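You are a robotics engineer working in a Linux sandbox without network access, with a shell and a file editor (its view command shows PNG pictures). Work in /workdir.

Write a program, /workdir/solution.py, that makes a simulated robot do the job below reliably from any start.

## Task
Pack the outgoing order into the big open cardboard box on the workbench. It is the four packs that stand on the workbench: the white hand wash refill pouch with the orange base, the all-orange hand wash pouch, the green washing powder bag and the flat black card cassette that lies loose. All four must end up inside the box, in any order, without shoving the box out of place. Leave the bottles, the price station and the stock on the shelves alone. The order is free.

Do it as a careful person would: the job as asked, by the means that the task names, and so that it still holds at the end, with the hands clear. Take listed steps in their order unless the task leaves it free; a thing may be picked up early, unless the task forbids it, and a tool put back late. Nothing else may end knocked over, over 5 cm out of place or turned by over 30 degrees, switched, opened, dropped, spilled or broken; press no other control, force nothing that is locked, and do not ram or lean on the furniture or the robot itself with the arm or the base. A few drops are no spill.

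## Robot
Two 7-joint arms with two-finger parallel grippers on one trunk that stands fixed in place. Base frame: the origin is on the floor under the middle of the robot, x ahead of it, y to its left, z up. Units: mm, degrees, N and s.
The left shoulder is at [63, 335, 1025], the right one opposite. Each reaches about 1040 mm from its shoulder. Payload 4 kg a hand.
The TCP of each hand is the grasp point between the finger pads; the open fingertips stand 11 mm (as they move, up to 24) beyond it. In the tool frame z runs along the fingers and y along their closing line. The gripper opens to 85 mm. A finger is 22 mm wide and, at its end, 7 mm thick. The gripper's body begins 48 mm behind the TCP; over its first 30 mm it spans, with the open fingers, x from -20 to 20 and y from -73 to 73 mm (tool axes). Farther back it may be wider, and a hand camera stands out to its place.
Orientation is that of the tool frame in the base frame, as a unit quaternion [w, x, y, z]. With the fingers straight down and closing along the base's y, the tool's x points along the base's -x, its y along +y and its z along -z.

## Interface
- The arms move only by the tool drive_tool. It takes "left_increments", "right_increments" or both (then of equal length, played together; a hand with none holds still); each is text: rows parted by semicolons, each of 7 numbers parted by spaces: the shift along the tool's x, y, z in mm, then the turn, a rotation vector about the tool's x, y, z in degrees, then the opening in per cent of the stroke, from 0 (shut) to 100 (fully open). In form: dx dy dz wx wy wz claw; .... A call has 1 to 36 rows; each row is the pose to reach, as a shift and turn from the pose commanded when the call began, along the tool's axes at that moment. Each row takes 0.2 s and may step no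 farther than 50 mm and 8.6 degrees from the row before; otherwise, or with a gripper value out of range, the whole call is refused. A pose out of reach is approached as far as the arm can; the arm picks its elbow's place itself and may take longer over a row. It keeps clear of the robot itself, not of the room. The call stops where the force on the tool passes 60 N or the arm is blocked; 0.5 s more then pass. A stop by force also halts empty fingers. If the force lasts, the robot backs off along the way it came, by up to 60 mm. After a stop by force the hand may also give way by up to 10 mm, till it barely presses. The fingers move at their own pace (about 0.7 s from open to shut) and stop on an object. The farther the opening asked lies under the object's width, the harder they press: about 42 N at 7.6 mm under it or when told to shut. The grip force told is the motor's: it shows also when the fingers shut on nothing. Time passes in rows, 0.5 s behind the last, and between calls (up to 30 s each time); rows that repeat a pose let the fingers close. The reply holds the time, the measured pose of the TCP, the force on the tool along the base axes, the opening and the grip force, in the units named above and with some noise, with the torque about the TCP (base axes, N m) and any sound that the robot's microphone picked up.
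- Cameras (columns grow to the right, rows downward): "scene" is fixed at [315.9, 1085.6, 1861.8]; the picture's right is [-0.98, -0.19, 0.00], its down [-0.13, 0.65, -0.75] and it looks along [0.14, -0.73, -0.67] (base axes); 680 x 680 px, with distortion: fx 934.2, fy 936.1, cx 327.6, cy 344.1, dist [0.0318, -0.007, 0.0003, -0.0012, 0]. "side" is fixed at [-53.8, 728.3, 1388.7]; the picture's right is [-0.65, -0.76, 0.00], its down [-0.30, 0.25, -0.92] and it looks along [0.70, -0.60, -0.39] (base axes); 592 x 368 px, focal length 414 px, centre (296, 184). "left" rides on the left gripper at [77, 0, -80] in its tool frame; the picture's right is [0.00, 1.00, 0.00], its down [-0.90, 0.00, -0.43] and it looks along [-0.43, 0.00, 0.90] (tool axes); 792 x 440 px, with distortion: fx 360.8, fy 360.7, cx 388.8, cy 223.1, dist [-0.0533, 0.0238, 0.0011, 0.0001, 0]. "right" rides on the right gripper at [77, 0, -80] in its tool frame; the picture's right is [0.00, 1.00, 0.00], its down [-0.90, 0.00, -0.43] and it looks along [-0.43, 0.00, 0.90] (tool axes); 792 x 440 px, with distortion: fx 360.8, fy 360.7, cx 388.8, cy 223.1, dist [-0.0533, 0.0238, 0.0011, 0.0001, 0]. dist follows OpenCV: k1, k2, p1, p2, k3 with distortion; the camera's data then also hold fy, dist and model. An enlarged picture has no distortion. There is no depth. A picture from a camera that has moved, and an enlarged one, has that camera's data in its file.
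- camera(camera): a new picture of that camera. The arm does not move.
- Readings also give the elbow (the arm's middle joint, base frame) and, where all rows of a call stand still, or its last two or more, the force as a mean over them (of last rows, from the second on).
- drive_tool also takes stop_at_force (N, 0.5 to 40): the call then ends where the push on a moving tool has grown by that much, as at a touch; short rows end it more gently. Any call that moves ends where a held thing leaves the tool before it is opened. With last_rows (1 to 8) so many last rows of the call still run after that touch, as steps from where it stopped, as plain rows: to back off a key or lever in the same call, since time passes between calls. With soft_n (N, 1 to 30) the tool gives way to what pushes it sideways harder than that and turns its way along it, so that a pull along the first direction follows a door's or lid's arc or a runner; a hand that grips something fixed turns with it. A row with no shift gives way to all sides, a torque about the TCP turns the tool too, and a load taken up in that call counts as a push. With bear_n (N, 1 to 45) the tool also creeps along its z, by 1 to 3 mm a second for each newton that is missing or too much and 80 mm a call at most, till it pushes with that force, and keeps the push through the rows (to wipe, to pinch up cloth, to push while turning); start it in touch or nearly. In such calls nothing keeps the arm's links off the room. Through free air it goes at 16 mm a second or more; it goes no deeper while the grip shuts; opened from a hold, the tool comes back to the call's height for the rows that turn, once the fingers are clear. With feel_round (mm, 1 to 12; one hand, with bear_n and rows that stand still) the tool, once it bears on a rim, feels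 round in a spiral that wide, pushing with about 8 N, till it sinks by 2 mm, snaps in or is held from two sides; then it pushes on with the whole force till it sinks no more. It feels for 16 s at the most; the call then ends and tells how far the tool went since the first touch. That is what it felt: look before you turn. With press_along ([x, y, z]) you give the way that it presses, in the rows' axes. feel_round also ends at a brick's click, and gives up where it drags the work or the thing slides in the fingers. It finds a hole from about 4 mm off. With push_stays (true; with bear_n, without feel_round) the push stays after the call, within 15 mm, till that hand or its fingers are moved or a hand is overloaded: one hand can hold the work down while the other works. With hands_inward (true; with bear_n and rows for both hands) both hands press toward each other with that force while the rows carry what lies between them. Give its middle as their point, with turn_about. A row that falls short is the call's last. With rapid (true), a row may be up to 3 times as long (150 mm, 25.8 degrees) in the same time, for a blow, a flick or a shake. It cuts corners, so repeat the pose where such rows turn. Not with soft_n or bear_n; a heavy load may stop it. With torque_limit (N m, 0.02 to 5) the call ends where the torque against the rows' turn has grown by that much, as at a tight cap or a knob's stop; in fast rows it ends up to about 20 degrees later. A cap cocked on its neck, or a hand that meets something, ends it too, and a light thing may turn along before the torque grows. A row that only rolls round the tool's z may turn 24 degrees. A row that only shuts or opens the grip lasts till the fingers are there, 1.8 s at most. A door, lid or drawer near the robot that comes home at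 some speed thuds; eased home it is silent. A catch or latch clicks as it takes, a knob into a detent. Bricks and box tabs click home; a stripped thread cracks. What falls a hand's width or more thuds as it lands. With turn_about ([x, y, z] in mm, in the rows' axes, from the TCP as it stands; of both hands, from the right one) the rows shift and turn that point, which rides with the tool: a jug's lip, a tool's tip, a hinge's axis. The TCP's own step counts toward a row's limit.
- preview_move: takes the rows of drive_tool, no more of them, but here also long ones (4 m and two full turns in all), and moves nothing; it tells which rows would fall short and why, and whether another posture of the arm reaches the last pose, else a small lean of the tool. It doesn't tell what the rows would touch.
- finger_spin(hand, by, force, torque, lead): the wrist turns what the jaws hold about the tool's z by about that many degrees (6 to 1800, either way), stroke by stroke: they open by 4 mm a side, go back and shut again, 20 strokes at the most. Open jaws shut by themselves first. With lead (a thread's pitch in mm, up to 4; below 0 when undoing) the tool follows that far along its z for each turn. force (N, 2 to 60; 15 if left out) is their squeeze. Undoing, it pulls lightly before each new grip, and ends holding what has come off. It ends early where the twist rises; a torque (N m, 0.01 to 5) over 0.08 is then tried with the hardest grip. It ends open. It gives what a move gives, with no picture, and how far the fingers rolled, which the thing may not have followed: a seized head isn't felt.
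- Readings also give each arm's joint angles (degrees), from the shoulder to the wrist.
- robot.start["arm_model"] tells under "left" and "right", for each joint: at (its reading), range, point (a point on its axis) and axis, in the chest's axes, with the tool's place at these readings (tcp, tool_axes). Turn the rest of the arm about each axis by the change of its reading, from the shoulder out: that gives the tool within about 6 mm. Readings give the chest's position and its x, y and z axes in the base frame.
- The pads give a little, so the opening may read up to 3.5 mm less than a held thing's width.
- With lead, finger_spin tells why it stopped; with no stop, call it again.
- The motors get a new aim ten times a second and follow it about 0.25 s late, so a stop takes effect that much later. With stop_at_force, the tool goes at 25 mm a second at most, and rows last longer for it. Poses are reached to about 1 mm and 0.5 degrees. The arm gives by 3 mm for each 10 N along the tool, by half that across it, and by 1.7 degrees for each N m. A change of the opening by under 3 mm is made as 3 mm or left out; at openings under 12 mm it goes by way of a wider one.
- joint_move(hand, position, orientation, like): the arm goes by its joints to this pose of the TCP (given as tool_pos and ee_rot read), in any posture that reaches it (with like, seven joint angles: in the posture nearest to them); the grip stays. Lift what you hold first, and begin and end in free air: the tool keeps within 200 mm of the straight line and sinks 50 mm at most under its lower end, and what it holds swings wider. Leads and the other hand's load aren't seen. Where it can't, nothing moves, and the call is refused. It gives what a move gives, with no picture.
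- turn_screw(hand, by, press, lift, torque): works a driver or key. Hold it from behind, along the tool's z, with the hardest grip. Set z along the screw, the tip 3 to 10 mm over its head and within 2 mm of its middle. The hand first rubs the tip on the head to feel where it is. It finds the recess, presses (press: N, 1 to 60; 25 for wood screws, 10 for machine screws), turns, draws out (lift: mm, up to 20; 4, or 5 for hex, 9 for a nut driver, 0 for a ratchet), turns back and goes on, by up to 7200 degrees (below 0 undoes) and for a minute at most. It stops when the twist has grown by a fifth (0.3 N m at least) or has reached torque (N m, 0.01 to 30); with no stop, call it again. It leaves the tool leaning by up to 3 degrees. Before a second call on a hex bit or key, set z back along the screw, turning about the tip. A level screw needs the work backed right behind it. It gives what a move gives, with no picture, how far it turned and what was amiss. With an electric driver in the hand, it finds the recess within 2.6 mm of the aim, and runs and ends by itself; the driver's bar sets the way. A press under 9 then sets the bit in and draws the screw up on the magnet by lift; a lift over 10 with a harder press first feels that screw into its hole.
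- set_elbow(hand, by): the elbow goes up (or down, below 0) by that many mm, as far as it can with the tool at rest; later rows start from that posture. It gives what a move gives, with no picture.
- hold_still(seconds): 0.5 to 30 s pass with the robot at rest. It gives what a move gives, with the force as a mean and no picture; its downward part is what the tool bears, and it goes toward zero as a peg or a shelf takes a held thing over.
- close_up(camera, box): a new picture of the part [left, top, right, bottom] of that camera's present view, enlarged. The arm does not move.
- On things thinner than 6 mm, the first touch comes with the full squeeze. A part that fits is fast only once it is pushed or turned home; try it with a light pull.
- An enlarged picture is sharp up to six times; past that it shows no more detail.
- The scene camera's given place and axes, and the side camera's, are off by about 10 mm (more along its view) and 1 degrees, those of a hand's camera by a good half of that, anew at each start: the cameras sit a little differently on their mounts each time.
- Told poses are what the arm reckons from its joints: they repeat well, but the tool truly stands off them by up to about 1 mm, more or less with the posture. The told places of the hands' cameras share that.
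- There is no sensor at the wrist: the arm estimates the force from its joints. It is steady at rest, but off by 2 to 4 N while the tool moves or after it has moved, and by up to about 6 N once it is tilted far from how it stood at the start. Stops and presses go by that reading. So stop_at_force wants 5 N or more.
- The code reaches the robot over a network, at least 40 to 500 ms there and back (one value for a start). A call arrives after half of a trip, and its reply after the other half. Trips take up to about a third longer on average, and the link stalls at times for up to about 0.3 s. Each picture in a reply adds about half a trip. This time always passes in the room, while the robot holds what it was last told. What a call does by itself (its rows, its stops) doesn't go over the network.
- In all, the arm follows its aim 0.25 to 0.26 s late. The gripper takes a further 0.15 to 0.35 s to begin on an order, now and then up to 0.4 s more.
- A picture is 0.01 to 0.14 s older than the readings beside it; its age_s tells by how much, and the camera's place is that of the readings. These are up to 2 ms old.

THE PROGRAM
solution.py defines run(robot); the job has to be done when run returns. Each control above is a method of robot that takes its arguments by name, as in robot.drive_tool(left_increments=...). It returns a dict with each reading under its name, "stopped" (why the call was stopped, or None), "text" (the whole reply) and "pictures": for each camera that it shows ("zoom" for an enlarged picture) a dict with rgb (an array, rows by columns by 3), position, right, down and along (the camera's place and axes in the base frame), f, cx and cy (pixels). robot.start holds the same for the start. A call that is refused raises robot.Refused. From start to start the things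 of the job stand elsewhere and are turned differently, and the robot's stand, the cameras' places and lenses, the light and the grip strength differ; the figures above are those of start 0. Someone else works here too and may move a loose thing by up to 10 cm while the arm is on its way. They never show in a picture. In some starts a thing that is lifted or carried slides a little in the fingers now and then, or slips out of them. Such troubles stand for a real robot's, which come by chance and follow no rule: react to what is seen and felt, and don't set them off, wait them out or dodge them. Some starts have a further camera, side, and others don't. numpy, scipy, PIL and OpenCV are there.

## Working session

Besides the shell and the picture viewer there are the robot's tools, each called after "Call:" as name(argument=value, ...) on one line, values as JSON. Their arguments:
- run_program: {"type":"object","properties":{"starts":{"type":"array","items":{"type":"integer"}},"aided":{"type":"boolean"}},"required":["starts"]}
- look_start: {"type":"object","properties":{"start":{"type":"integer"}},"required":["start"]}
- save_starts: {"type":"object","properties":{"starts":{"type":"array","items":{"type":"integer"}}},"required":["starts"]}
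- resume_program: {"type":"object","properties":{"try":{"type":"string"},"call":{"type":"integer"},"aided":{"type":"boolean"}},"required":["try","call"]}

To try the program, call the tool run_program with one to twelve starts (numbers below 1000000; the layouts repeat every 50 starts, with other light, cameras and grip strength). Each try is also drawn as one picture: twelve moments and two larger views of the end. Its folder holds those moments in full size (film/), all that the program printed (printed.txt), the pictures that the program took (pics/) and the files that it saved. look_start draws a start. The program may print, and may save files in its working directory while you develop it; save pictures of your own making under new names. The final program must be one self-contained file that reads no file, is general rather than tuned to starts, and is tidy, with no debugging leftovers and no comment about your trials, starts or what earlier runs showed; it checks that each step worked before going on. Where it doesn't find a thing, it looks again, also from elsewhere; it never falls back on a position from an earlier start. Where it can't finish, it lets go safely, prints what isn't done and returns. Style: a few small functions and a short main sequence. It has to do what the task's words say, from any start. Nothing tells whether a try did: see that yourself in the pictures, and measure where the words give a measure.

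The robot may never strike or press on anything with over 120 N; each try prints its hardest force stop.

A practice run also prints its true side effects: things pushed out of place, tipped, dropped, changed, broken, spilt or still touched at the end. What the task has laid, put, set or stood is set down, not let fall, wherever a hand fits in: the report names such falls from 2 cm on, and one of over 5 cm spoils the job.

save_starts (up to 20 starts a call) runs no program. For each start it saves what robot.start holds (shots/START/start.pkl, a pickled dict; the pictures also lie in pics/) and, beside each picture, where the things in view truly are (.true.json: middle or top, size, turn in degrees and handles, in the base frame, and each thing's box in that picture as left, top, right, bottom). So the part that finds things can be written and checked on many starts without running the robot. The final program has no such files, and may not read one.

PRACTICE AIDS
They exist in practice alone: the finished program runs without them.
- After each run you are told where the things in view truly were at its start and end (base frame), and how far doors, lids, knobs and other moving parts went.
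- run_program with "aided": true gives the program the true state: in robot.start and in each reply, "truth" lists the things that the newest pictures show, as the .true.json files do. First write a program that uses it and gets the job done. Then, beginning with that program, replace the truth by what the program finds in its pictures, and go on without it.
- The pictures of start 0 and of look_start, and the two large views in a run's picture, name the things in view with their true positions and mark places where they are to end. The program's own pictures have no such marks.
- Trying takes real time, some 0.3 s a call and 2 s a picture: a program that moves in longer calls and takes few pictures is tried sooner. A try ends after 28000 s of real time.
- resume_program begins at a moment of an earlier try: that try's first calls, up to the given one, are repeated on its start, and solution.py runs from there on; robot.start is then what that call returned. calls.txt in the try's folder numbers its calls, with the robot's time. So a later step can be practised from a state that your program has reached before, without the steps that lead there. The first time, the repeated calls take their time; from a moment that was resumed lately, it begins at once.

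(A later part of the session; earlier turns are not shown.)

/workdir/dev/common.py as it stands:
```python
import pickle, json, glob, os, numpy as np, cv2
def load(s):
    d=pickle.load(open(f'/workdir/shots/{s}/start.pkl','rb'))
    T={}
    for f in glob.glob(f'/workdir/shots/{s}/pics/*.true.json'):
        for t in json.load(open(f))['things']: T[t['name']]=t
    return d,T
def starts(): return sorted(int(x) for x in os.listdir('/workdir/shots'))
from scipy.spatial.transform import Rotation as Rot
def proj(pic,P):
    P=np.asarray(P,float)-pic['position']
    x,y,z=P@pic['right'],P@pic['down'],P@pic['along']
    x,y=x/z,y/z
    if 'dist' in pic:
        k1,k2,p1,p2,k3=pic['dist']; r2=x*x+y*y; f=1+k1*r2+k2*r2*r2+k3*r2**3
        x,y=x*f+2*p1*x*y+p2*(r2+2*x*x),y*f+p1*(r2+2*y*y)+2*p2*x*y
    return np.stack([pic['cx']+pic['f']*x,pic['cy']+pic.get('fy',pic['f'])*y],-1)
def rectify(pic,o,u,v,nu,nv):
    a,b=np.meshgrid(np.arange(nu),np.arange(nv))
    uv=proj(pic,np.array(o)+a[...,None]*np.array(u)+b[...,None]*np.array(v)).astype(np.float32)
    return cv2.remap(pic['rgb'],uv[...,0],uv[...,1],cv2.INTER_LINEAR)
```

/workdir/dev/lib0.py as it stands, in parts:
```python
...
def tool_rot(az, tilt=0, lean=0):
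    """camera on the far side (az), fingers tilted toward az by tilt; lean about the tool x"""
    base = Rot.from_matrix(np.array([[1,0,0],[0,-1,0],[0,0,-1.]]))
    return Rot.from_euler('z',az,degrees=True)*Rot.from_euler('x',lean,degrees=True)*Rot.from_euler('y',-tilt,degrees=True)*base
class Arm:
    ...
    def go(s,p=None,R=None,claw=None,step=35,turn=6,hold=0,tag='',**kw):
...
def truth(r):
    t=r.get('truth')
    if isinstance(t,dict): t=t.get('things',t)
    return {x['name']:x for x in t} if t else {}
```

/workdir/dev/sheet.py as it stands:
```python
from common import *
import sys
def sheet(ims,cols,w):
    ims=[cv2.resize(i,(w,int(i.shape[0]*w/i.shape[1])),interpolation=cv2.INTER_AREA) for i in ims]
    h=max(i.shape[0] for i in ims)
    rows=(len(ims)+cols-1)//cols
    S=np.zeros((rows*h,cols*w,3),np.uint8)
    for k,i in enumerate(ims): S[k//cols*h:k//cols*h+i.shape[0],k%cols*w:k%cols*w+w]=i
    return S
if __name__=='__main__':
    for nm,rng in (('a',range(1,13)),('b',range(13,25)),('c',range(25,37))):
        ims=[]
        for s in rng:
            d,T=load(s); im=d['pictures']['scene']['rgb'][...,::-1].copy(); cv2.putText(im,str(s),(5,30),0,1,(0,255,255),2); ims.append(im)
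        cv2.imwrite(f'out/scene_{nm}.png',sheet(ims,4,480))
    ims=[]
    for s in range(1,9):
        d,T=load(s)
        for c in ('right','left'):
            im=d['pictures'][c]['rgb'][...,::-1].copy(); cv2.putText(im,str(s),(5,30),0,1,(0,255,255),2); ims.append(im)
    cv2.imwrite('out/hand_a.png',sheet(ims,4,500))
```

View /workdir/dev/out/m1.png

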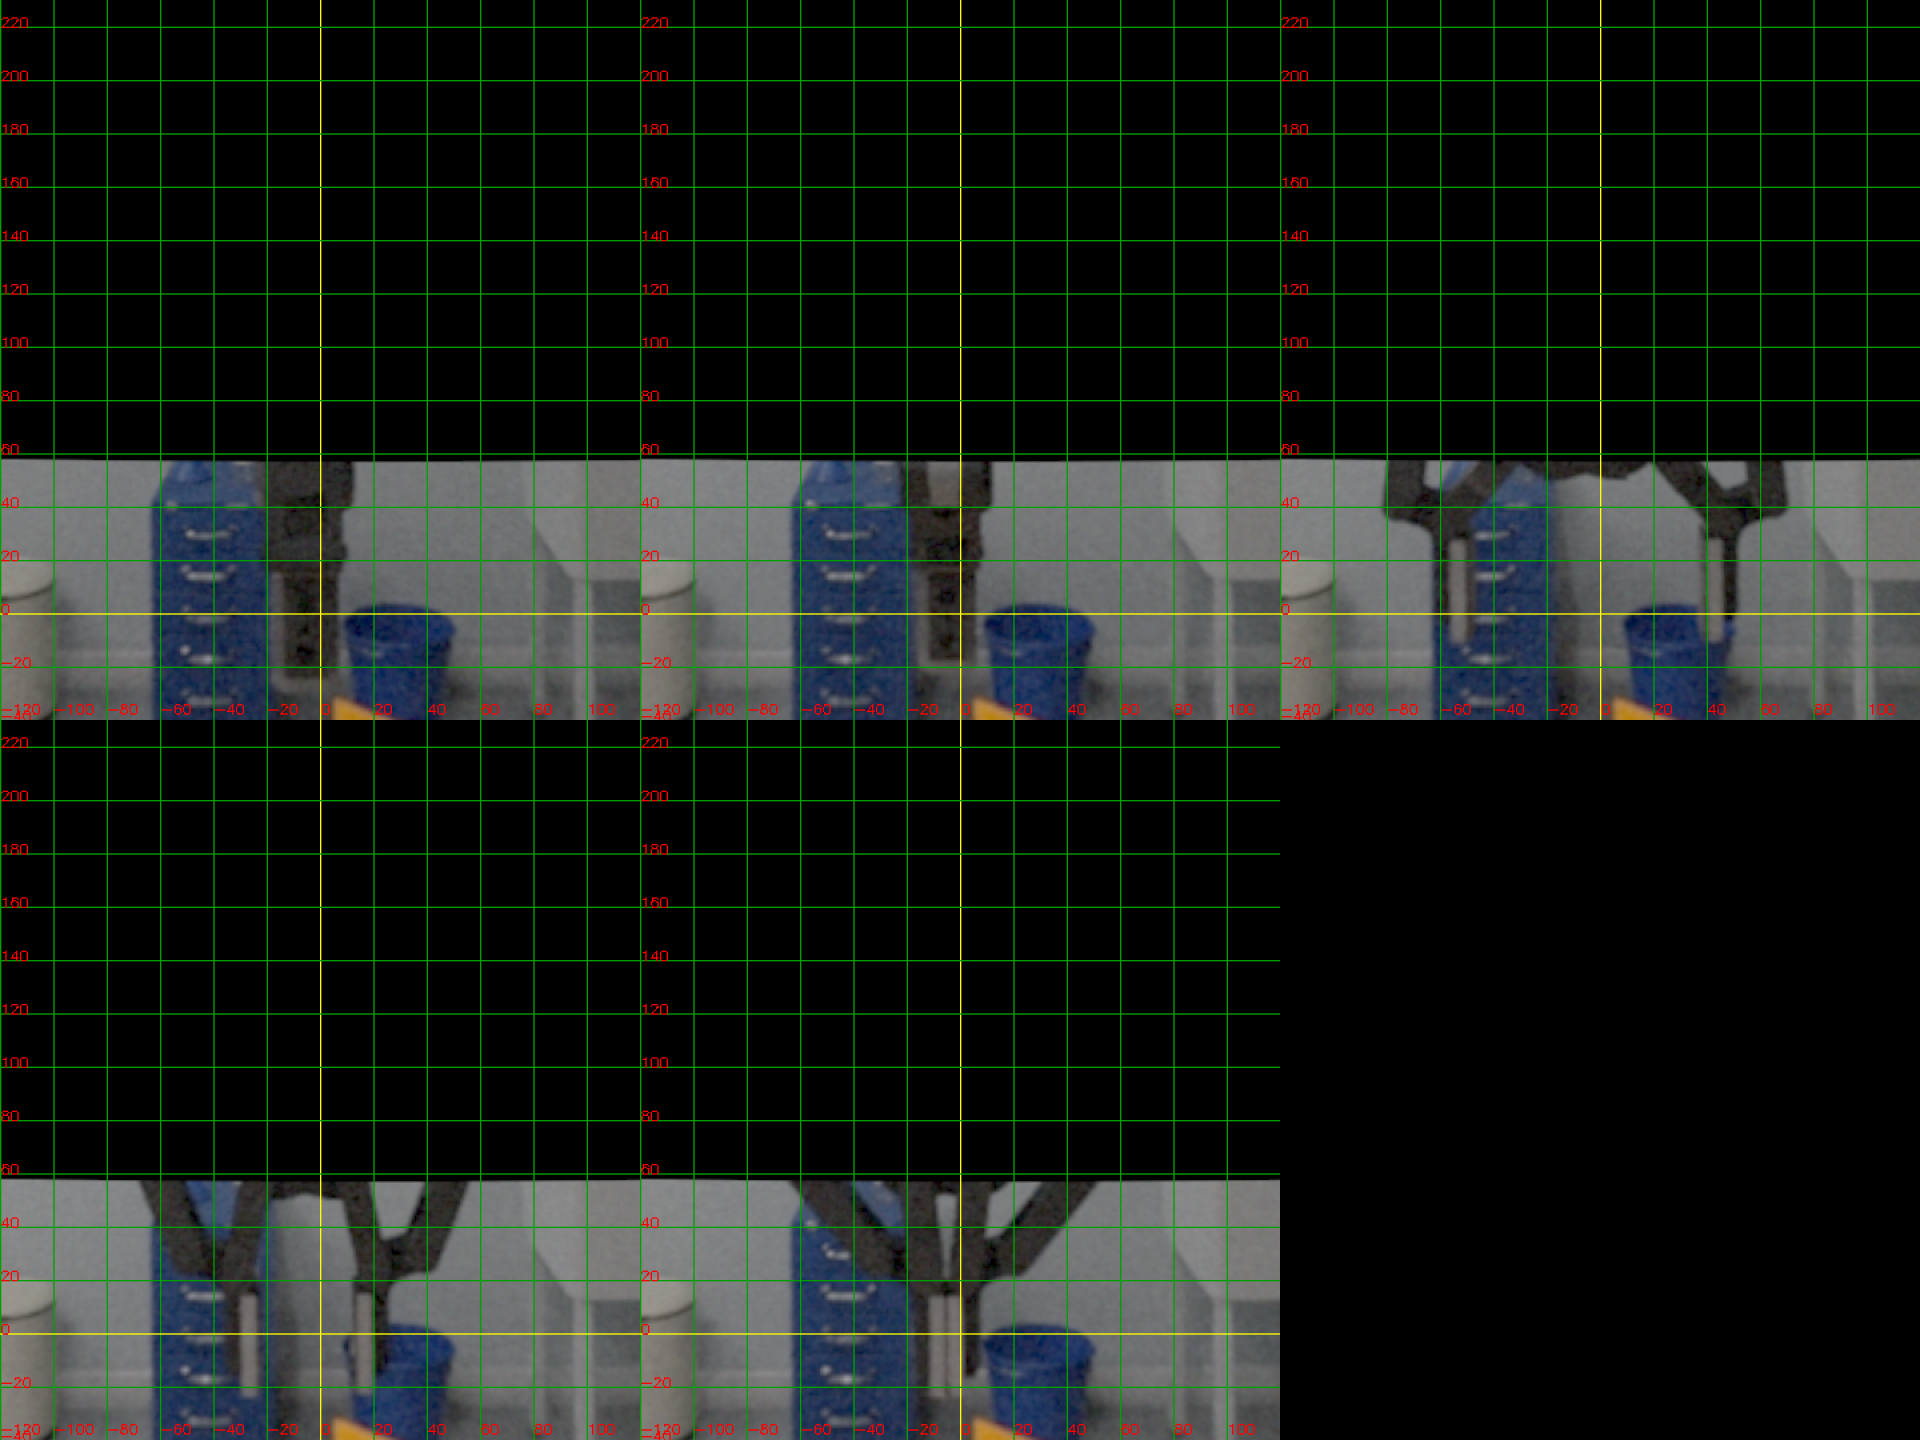

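View /workdir/dev/out/m2.png

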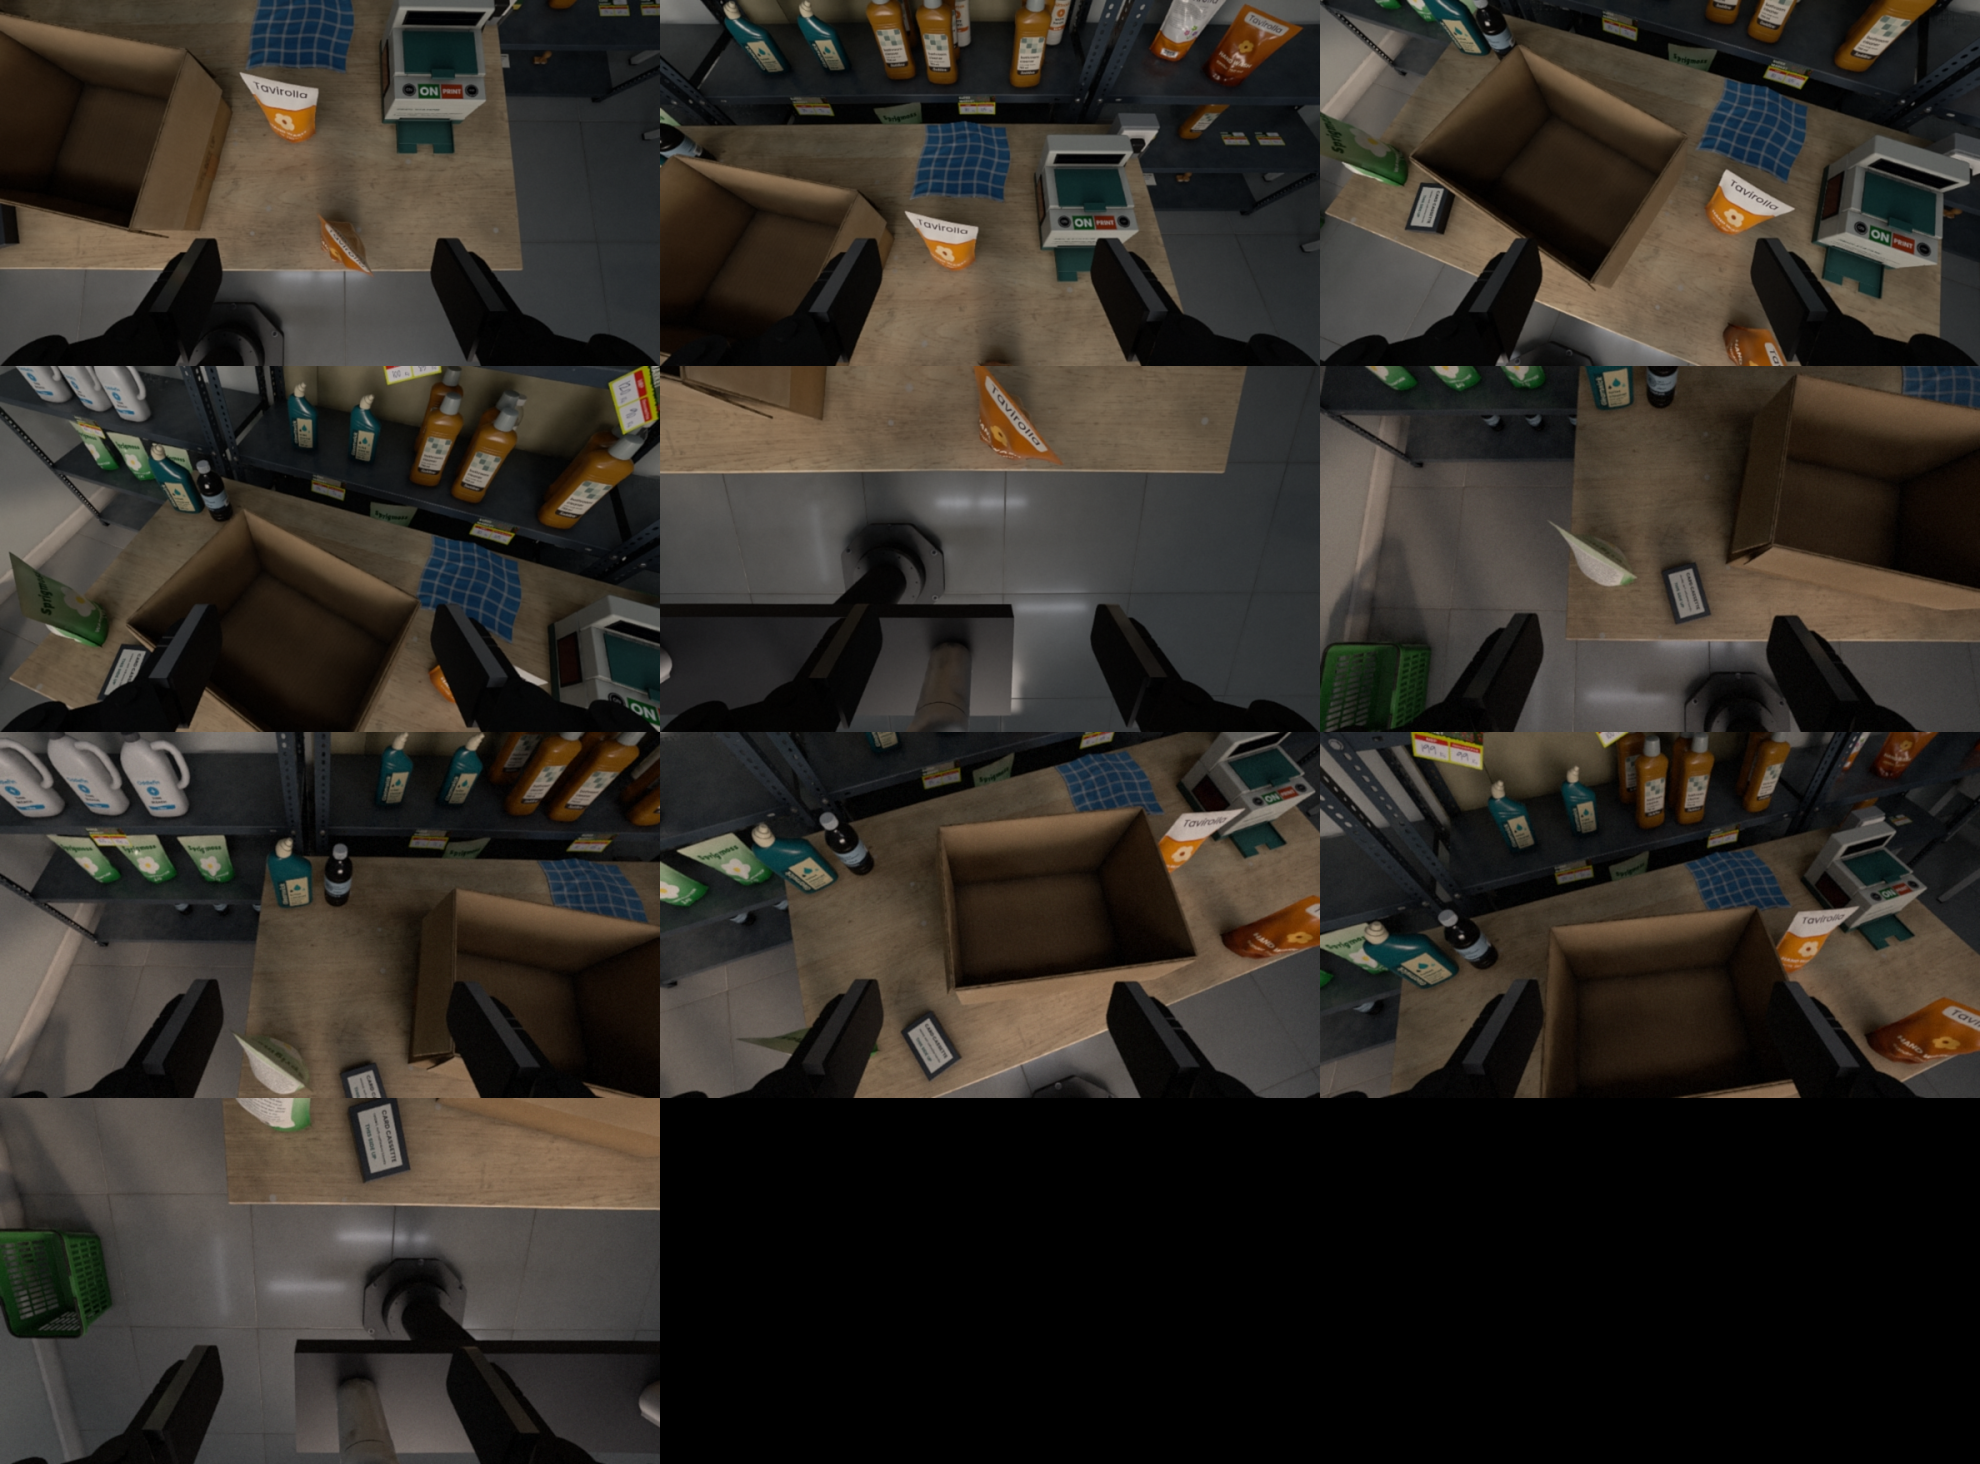

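```bash
cd /workdir/dev; cat >> lib0.py <<'E'
def save(name,r,cam):
    pickle.dump({'pic':r['pictures'][cam],'r':{k:v for k,v in r.items() if k!='pictures'}},open(name+'.pkl','wb'))
def where(r,name):
    o=truth(r).get(name,{}); print('     ',{k:v for k,v in o.items() if k in('centre','top_z','yaw','tilt')})
E
cat > e3.py <<'E'
def run(robot):
    T=truth(robot.start)
    A=Arm(robot,'right'); B=Arm(robot,'left')
    A.go([450,-200,1150],tool_rot(170,0))
    A.go([450,-200,1150],tool_rot(90,0))
    A.go([450,-200,1150],tool_rot(0,0))
    B.go([400,300,1200],tool_rot(-170,0))
    B.go([400,300,1200],tool_rot(-90,0))
    B.go([450,250,1200],tool_rot(-90,110))
    for az in (0,90):
        A.go(R=tool_rot(az,0))
        for c in (100,0):
            A.go(claw=c,hold=4)
            r=robot.camera(camera='left'); save(f'hand_{az}_{c}',r,'left')
    B.go([400,335,1200],tool_rot(-20,0))
    A.go([450,100,1250],tool_rot(60,75),claw=100)
    N='washing powder bag'
    o=T[N]; c=np.array(o['centre']); yaw=o['yaw']
    az=(yaw+90)%180-90
    top=np.array([c[0],c[1],980])
    def snap():
        r=robot.camera(camera='right'); where(r,N)
    R=tool_rot(az,0,0)
    B.go(top-R.apply([0,0,80]),R,tag='pre')
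    B.go(top+[0,0,-25],tag='at',step=20); snap()
    B.go(claw=0,hold=4,tag='shut')
    B.go(B.p+[0,0,60],step=10,hold=3,tag='lift'); snap()
    for l in (25,45,60,0):
        B.go(R=tool_rot(az,0,-l),hold=3,tag=f'lean{l}'); snap()
    for t in (15,30,0):
        B.go(R=tool_rot(az,t,0),hold=3,tag=f'tilt{t}'); snap()
    B.go(B.p+[0,0,-70],step=5,tag='down',stop_at_force=6)
    B.go(hold=3,tag='still')
    B.go(claw=60,hold=4,tag='open')
    B.go(B.p-B.R.apply([0,0,100]),tag='away',claw=100); 
    r=robot.camera(camera='right'); where(r,N); c=np.array(truth(r)[N]['centre']); top=np.array([c[0],c[1],980])
    R=tool_rot(az,20,-35)
    B.go(top+[0,0,60],R,tag='pre')
    B.go(top+[0,0,-20],tag='at',step=20); snap()
    B.go(claw=0,hold=4,tag='shut'); snap()
    B.go(B.p+[0,0,60],step=10,hold=3,tag='lift'); snap()
    B.go(B.p+[0,0,-70],step=5,tag='down',stop_at_force=6)
    B.go(hold=3,tag='still')
    B.go(claw=60,hold=4,tag='open')
    B.go(B.p+[0,0,80],tag='away',claw=100); snap()
E
cat lib0.py e3.py > ../solution.py
```

```text
(no output)
```

Call:
run_program(starts=[0], aided=true)

```text
start 0: the program ran to its end; ended at 107 s after 55 calls; force stops 0; side effects: none; picture: runs/005_start0/film.png
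truly, at the start (base frame, mm): card cassette middle [554.0, 319.0, 775.0], turned -165.0 degrees; open cardboard box middle [716.0, 21.0, 880.0], turned 78.0 degrees; sandal hand wash pouch middle [514.0, -434.0, 872.0], turned -136.0 degrees; washing powder bag middle [611.0, 484.0, 870.0], turned 58.0 degrees; hand wash refill pouch middle [768.0, -329.0, 872.0], turned -101.0 degrees
truly, at the end (base frame, mm): card cassette middle [554.0, 319.0, 775.0], turned -165.0 degrees; open cardboard box middle [716.0, 21.0, 880.0], turned 78.0 degrees; sandal hand wash pouch middle [514.0, -434.0, 872.0], turned -136.0 degrees; washing powder bag middle [631.0, 494.0, 869.0]; hand wash refill pouch middle [768.0, -329.0, 872.0], turned -101.0 degrees; bottle cap middle [1009.0, 486.0, 970.0], turned -80.0 degrees; bottle cap middle [1020.0, 370.0, 942.0], turned -110.0 degrees
truly, parts that move: left workbench drawer slides from 0 (shut) to 475 (open) mm: 0 at the start, 0 to 0 on the way, 0 at the end
p=[608.5 484.5 958.7] err=[-1.5  0.5 -1.3] rerr=[ 0.2  0.6 -0.1] F=[-2.9 -3.5 -0.5] T=[0.4, -0.04, 0.25] w=1.6 gf=36.4 q=[-42.5  24.3 -25.4 111.  -19.5  10.6 -23.8] stop=None pics=[]
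      {'centre': [615.0, 482.0, 868.0], 'top_z': 976.0}
lift       t=97.0 left p=[ 609.3  484.4 1017.8] err=[-0.7  0.4 -2.2] rerr=[ 0.   0.6 -0.1] F=[ -1.3  -1.3 -11.3] T=[0.29, -0.04, 0.03] w=1.2 gf=35.7 q=[-42.   18.6 -24.  105.3 -15.7  21.4 -29.9] stop=None pics=[]
      {'centre': [623.0, 483.0, 920.0], 'top_z': 1029.0}
down       t=100.8 left p=[609.7 485.  965.7] err=[-0.3  1.  15.7] rerr=[ 0.1 -0.   0. ] F=[-1.4 -1.8 -5.6] T=[0.06, -0.28, 0.24] w=1.2 gf=35.6 q=[-43.8  23.9 -26.9 110.7 -17.4  10.8 -25.9] stop=stopped in row 13 (left hand): the force on the tool changed by as much as was asked; the commanded pose now lies on the row's line, as far along as the tool got pics=[]
time_s: 100.8
left_tool_pos: [609.7, 485.0, 965.7]
left_ee_rot: [0.178, 0.796, 0.501, 0.289]
left_force: [-1.4, -1.8, -5.6]
left_wrist_torque: [0.06, -0.28, 0.24]
left_width: 1.2
left_gripper_force: 35.6
left_joint angles: [-43.8, 23.9, -26.9, 110.7, -17.4, 10.8, -25.9]
left_elbow: [177.1, 451.1, 1411.0]
right_tool_pos: [450.3, 100.5, 1250.0]
right_ee_rot: [-0.304, 0.687, 0.398, 0.526]
right_force: [0.8, -1.5, -2.2]
right_wrist_torque: [0.29, -0.37, 0.42]
right_width: 85.2
right_gripper_force: 0.1
right_joint angles: [37.2, 0.4, 2.0, 111.1, -101.0, 24.5, 108.9]
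right_elbow: [66.1, -332.9, 1446.0]
left joints allow a turn about the tool's z of: [280.0, -190.0]
chest position: [0.0, 0.2, 1024.9]
chest axes: [[1.0, 0.0, -0.0001], [0.0, 1.0, -0.0001], [0.0001, 0.0001, 1.0]]
stopped in row 13 (left hand): the force on the tool changed by as much as was asked; the commanded pose now lies on the row's line, as far along as the tool got
still      t=102.4 left p=[609.5 484.5 966. ] err=[-0.2 -0.5  0.3] rerr=[-0.3  0.2 -0. ] F=[-2.6 -2.5 -5.6] T=[0.27, -0.46, 0.23] w=1.2 gf=36.1 q=[-43.5  23.8 -26.5 110.4 -17.4  11.5 -26.2] stop=None pics=[]
open       t=105.2 left p=[608.8 484.6 966.4] err=[-0.9 -0.4  0.7] rerr=[-0.2  0.4  0.2] F=[-3.1 -2.4  0.5] T=[0.13, -0.5, 0.24] w=50.8 gf=0.2 q=[-43.2  23.7 -26.2 110.4 -17.4  11.7 -26.4] stop=None pics=[]
away       t=106.5 left p=[ 609.6  484.2 1045.1] err=[-0.1 -0.8 -0.6] rerr=[-0.2  0.5  0.2] F=[-2.6 -0.5 -2.1] T=[0.09, -0.47, -0.02] w=85.2 gf=0.0 q=[-40.7  16.3 -22.  102.5 -16.3  26.2 -30.8] stop=None pics=[]
      {'centre': [631.0, 494.0, 869.0], 'top_z': 978.0}
```

```bash
cd /workdir/dev; grep -E "^(pre|at|shut|lift|lean|tilt|down|still|open|away|      \{)" ../runs/005_start0/printed.txt | cut -c1-190; python3 - <<'E'
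from common import *
from sheet import sheet
R='../runs/005_start0/'
ims=[]
for n in ('0_100','90_100','90_0'):
    d=pickle.load(open(R+f'hand_{n}.pkl','rb'))
    im=rectify(d['pic'],[450-120,-200,1150+340],[.5,0,0],[0,0,-.5],480,760)[...,::-1]
    im=(255*(im/255.)**0.5).astype(np.uint8).copy()
    for k in range(-120,121,20):
        cv2.line(im,(240+2*k,0),(240+2*k,760),(0,255,255) if k==0 else (0,160,0),1); cv2.putText(im,str(k),(240+2*k,755),0,.35,(0,0,255))
    for k in range(-40,341,20):
        cv2.line(im,(0,680-2*k),(480,680-2*k),(0,255,255) if k==0 else (0,160,0),1); cv2.putText(im,str(k),(0,680-2*k),0,.35,(0,0,255))
    ims.append(im)
cv2.imwrite('out/m1.png',sheet(ims,3,560))
fs=sorted(glob.glob(R+'pics/*right.png'))[1:]
cv2.imwrite('out/m2.png',sheet([cv2.imread(f)[40:440,150:600] for f in fs],5,360))
E
```

```text
pre        t=48.1 left p=[ 611.3  484.2 1060.4] err=[0.3 0.2 0.4] rerr=[-0.1  0.1 -0. ] F=[-1.4 -2.2  2.6] T=[0.31, -0.29, 0.07] w=85.2 gf=0.1 q=[-20.   38.6 -10.4  49.1   6.4  92.9 -45.8] s
at         t=50.0 left p=[610.7 484.7 955.5] err=[-0.3  0.7  0.5] rerr=[-0.1  0.1 -0.1] F=[-1.  -2.7  1.5] T=[0.38, 0.08, 0.21] w=85.2 gf=0.1 q=[-21.4  40.5 -11.3  65.2   7.5  75.1 -47.1] st
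      {'centre': [611.0, 484.0, 870.0], 'yaw': 58.0, 'tilt': 0}
shut       t=54.2 left p=[610.7 484.3 954.1] err=[-0.3  0.3 -0.9] rerr=[-0.1  0.2 -0.1] F=[-0.7 -2.  -0.2] T=[0.18, 0.19, 0.0] w=1.6 gf=35.9 q=[-21.4  40.6 -11.2  65.3   7.5  75.  -47.1] sto
lift       t=57.5 left p=[ 610.9  484.3 1014.7] err=[-0.1  0.3 -0.3] rerr=[-0.1  0.2 -0.1] F=[-0.7 -2.5 -8.3] T=[0.23, 0.06, 0.08] w=1.6 gf=36.1 q=[-20.7  38.8 -10.9  57.2   6.7  84.8 -46.3]
      {'centre': [613.0, 486.0, 930.0], 'top_z': 1043.0}
lean25     t=60.2 left p=[ 611.   484.2 1015.4] err=[0.  0.2 0.4] rerr=[ 0.1  0.2 -0. ] F=[-2.8 -3.  -8.1] T=[0.55, -0.2, 0.32] w=1.6 gf=36.2 q=[-39.6  29.4 -20.5  80.4 -12.1  57.6 -29.9] st
      {'centre': [623.0, 478.0, 932.0], 'top_z': 1042.0}
lean45     t=62.9 left p=[ 610.7  484.1 1015.3] err=[-0.3  0.1  0.3] rerr=[-0.   0.2  0.1] F=[ -3.1  -2.5 -11.2] T=[0.23, -0.17, 0.27] w=1.2 gf=36.3 q=[-60.7  31.6 -36.9  94.5 -32.3  42.   -
      {'centre': [632.0, 476.0, 935.0], 'top_z': 1043.0}
lean60     t=65.2 left p=[ 610.2  484.2 1015.2] err=[-0.8  0.2  0.2] rerr=[-0.3  0.1  0.1] F=[-3.3 -2.5 -9.8] T=[0.37, -0.08, 0.52] w=1.6 gf=36.5 q=[-75.6  41.8 -52.2 102.5 -46.6  33.2  17.1
      {'centre': [638.0, 469.0, 927.0], 'top_z': 1028.0}
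lean0      t=69.0 left p=[ 610.5  483.9 1015.2] err=[-0.5 -0.1  0.2] rerr=[0.  0.  0.2] F=[-1.2 -1.5 -8.2] T=[0.13, -0.18, 0.0] w=1.6 gf=36.2 q=[-20.5  38.6 -10.5  57.5   6.6  84.5 -46.5] st
      {'centre': [610.0, 488.0, 915.0], 'top_z': 1027.0}
tilt15     t=71.4 left p=[ 610.4  483.3 1014.6] err=[-0.6 -0.7 -0.4] rerr=[-0.2  0.2  0.1] F=[-1.8 -1.1 -8.7] T=[0.0, -0.19, 0.07] w=1.6 gf=36.8 q=[-13.7  30.4  -6.7  73.5  15.9  67.5 -54.9]
      {'centre': [620.0, 499.0, 915.0], 'top_z': 1036.0}
tilt30     t=73.8 left p=[ 611.1  483.9 1014.7] err=[ 0.1 -0.1 -0.3] rerr=[0.  0.3 0. ] F=[ -1.9  -0.9 -10.9] T=[-0.12, -0.13, -0.15] w=1.6 gf=36.1 q=[ -3.1  25.5  -0.4  87.2  31.   53.7 -70
      {'centre': [627.0, 511.0, 919.0], 'top_z': 1046.0}
tilt0      t=76.8 left p=[ 611.   484.2 1014.8] err=[ 0.   0.2 -0.2] rerr=[ 0.4 -0.2 -0.1] F=[-1.  -0.6 -6.8] T=[0.18, -0.14, -0.01] w=1.6 gf=35.8 q=[-21.1  38.5 -11.9  57.8   7.7  84.1 -46.
      {'centre': [611.0, 486.0, 913.0], 'top_z': 1026.0}
down       t=80.4 left p=[611.1 484.1 970.8] err=[ 0.1  0.1 25.8] rerr=[ 0.  -0.3 -0. ] F=[-3.2 -1.  -2.1] T=[0.11, -0.38, 0.15] w=1.6 gf=36.3 q=[-21.3  39.7 -11.3  63.8   7.4  77.  -47.1] s
still      t=81.9 left p=[611.  483.9 971. ] err=[-0.1 -0.2  0.2] rerr=[ 0.1  0.1 -0.1] F=[-2.9 -0.6 -1.2] T=[0.1, -0.28, 0.1] w=1.6 gf=36.6 q=[-21.3  39.7 -11.3  63.8   7.4  77.  -47. ] sto
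open       t=84.7 left p=[610.9 483.9 970.8] err=[-0.2 -0.2  0. ] rerr=[ 0.4 -0.2 -0.1] F=[-2.  -0.8  1.8] T=[0.26, -0.28, -0.05] w=51.6 gf=0.1 q=[-21.2  39.5 -11.2  64.2   7.5  76.5 -47.2] 
away       t=86.1 left p=[ 610.5  484.  1069.1] err=[-0.2 -0.1 -1.7] rerr=[ 0.2  0.3 -0.1] F=[-2.6 -1.   2.3] T=[0.24, -0.32, -0.07] w=85.2 gf=0.0 q=[-19.8  38.4 -10.4  47.9   6.7  94.1 -45.
      {'centre': [610.0, 484.0, 869.0], 'top_z': 979.0}
pre        t=88.8 left p=[ 610.   485.1 1038.3] err=[ 0.   1.1 -1.7] rerr=[ 0.1  0.3 -0. ] F=[-3.5 -2.1 -2. ] T=[0.17, -0.64, 0.23] w=85.2 gf=0.0 q=[-40.7  16.8 -21.9 103.3 -17.1  24.8 -29.4
at         t=90.4 left p=[608.8 483.5 957.9] err=[-1.2 -0.5 -2.1] rerr=[ 0.   0.2 -0.1] F=[-1.6 -1.9 -0.3] T=[0.38, -0.11, 0.15] w=85.2 gf=0.2 q=[-43.   24.6 -26.1 111.3 -19.7   9.9 -23.5] s
      {'centre': [610.0, 484.0, 869.0], 'top_z': 979.0}
shut       t=94.0 left p=[608.5 484.5 958.7] err=[-1.5  0.5 -1.3] rerr=[ 0.2  0.6 -0.1] F=[-2.9 -3.5 -0.5] T=[0.4, -0.04, 0.25] w=1.6 gf=36.4 q=[-42.5  24.3 -25.4 111.  -19.5  10.6 -23.8] st
      {'centre': [615.0, 482.0, 868.0], 'top_z': 976.0}
lift       t=97.0 left p=[ 609.3  484.4 1017.8] err=[-0.7  0.4 -2.2] rerr=[ 0.   0.6 -0.1] F=[ -1.3  -1.3 -11.3] T=[0.29, -0.04, 0.03] w=1.2 gf=35.7 q=[-42.   18.6 -24.  105.3 -15.7  21.4 -2
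      {'centre': [623.0, 483.0, 920.0], 'top_z': 1029.0}
down       t=100.8 left p=[609.7 485.  965.7] err=[-0.3  1.  15.7] rerr=[ 0.1 -0.   0. ] F=[-1.4 -1.8 -5.6] T=[0.06, -0.28, 0.24] w=1.2 gf=35.6 q=[-43.8  23.9 -26.9 110.7 -17.4  10.8 -25.9] 
still      t=102.4 left p=[609.5 484.5 966. ] err=[-0.2 -0.5  0.3] rerr=[-0.3  0.2 -0. ] F=[-2.6 -2.5 -5.6] T=[0.27, -0.46, 0.23] w=1.2 gf=36.1 q=[-43.5  23.8 -26.5 110.4 -17.4  11.5 -26.2] 
open       t=105.2 left p=[608.8 484.6 966.4] err=[-0.9 -0.4  0.7] rerr=[-0.2  0.4  0.2] F=[-3.1 -2.4  0.5] T=[0.13, -0.5, 0.24] w=50.8 gf=0.2 q=[-43.2  23.7 -26.2 110.4 -17.4  11.7 -26.4] s
away       t=106.5 left p=[ 609.6  484.2 1045.1] err=[-0.1 -0.8 -0.6] rerr=[-0.2  0.5  0.2] F=[-2.6 -0.5 -2.1] T=[0.09, -0.47, -0.02] w=85.2 gf=0.0 q=[-40.7  16.3 -22.  102.5 -16.3  26.2 -30
      {'centre': [631.0, 494.0, 869.0], 'top_z': 978.0}
```

View /workdir/dev/out/m1.png

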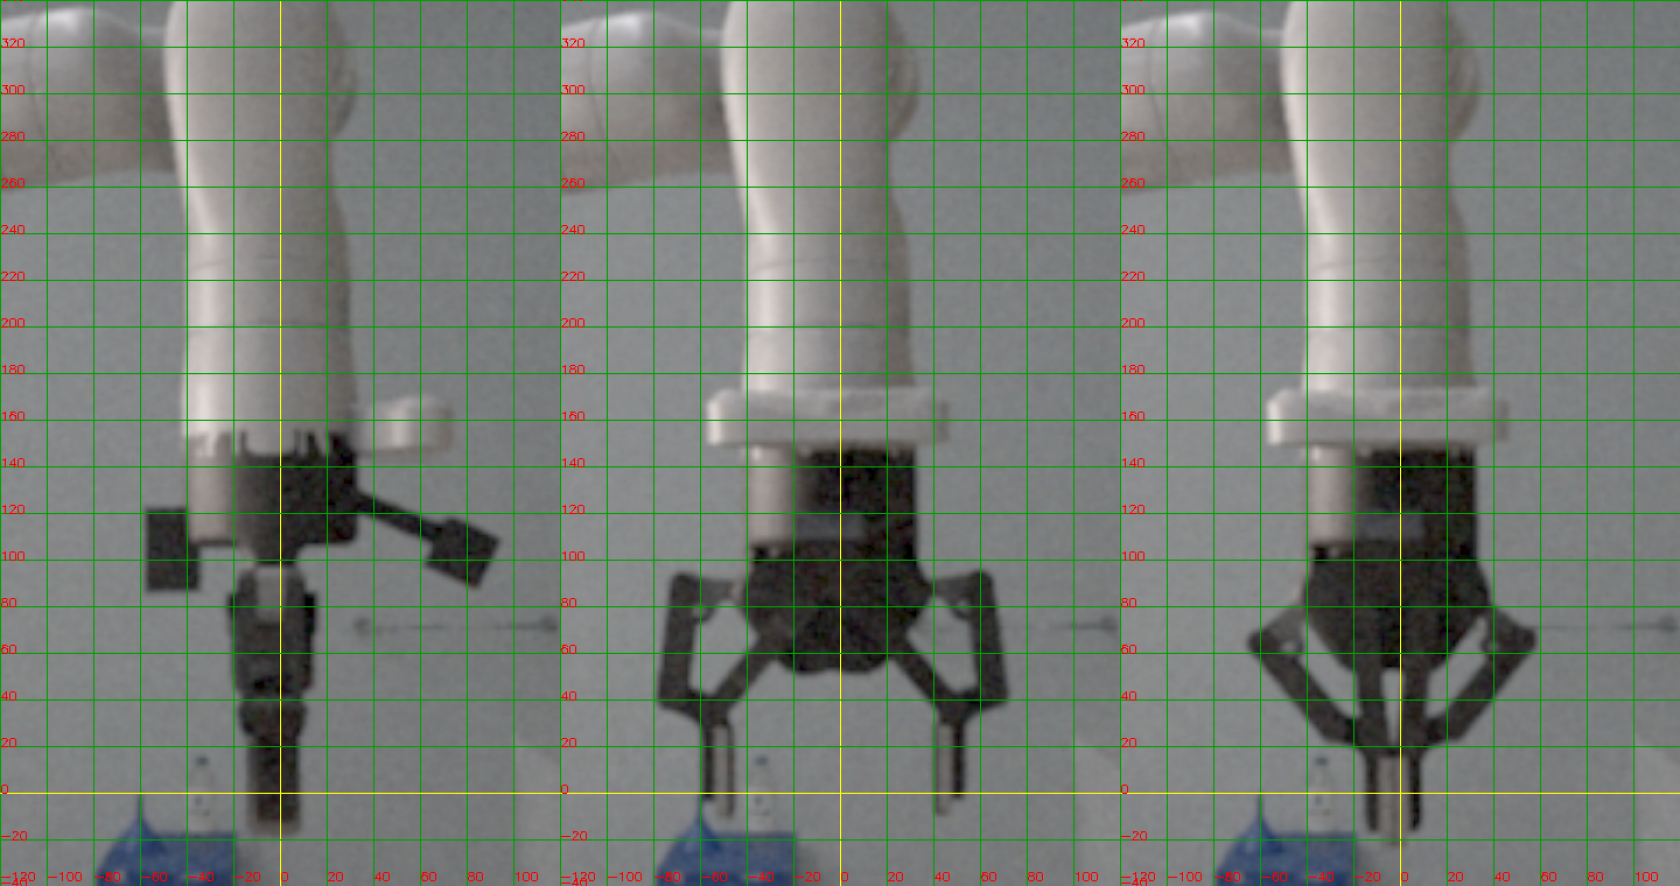

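View /workdir/dev/out/m2.png

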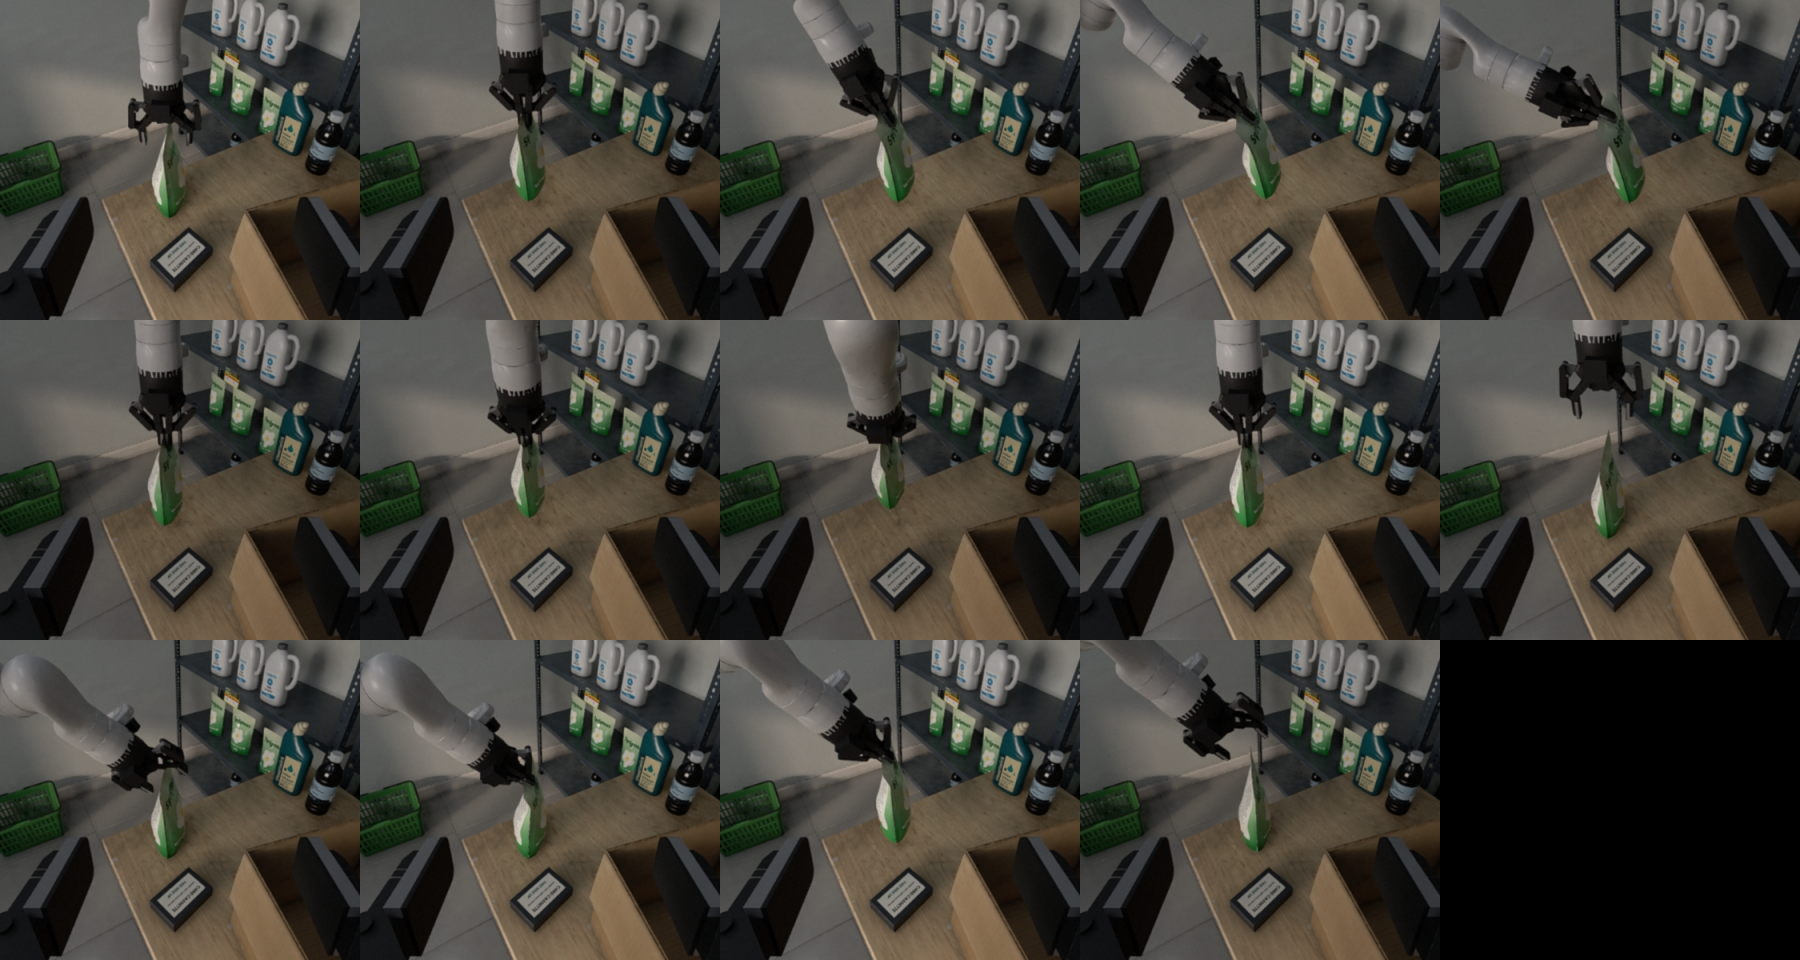

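```bash
cd /workdir/dev; grep -E "w=[0-9]\.[0-9] " ../runs/004_start0/printed.txt | cut -c1-170 | head -3; python3 - <<'E'
from common import *
from sheet import sheet
R='../runs/004_start0/'
ims=[]
yaw=np.radians(78); u=np.array([np.cos(yaw),np.sin(yaw),0]); v=np.array([-u[1],u[0],0])
for k,z in ((2,1000),(7,1000),(2,763),(7,763)):
    d=pickle.load(open(R+f'sv_{k}.pkl','rb'))
    im=rectify(d['pic'],np.array([716,21,z])-240*u+200*v,u/2,-v/2,960,800)[...,::-1]
    im=(255*(im/255.)**0.6).astype(np.uint8).copy()
    for a in (-200,-190,190,200):
        for b in range(0,800,40): cv2.line(im,(480+2*a,b),(480+2*a,b+8),(0,255,0),1)
    for a in (-150,-140,140,150):
        for b in range(0,960,40): cv2.line(im,(b,400+2*a),(b+8,400+2*a),(0,255,0),1)
    ims.append(im)
cv2.imwrite('out/m1.png',sheet(ims,2,900))
E
```

```text
           t=26.3 right p=[ 450.  -200.  1150.2] err=[0.  0.  0.2] rerr=[0.2 0.  0.1] F=[-1.8  0.2  0. ] T=[-0.19, -0.41, 0.01] w=0.0 gf=34.6 q=[ 38.4  13.8  28.   72.7  
           t=30.5 right p=[ 449.7 -199.7 1150. ] err=[-0.3  0.3  0. ] rerr=[-0.  -0.2  0.2] F=[-0.1 -0.6 -1.2] T=[-0.07, -0.06, -0.03] w=0.0 gf=33.6 q=[29.4 13.2 15.2 72.
           t=38.9 right p=[ 449.8 -199.6 1150. ] err=[-0.2  0.4  0. ] rerr=[-0.  -0.2  0.1] F=[ 0.  -0.7 -1.2] T=[-0.06, -0.06, -0.04] w=0.0 gf=33.6 q=[29.4 13.2 15.2 72.
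```

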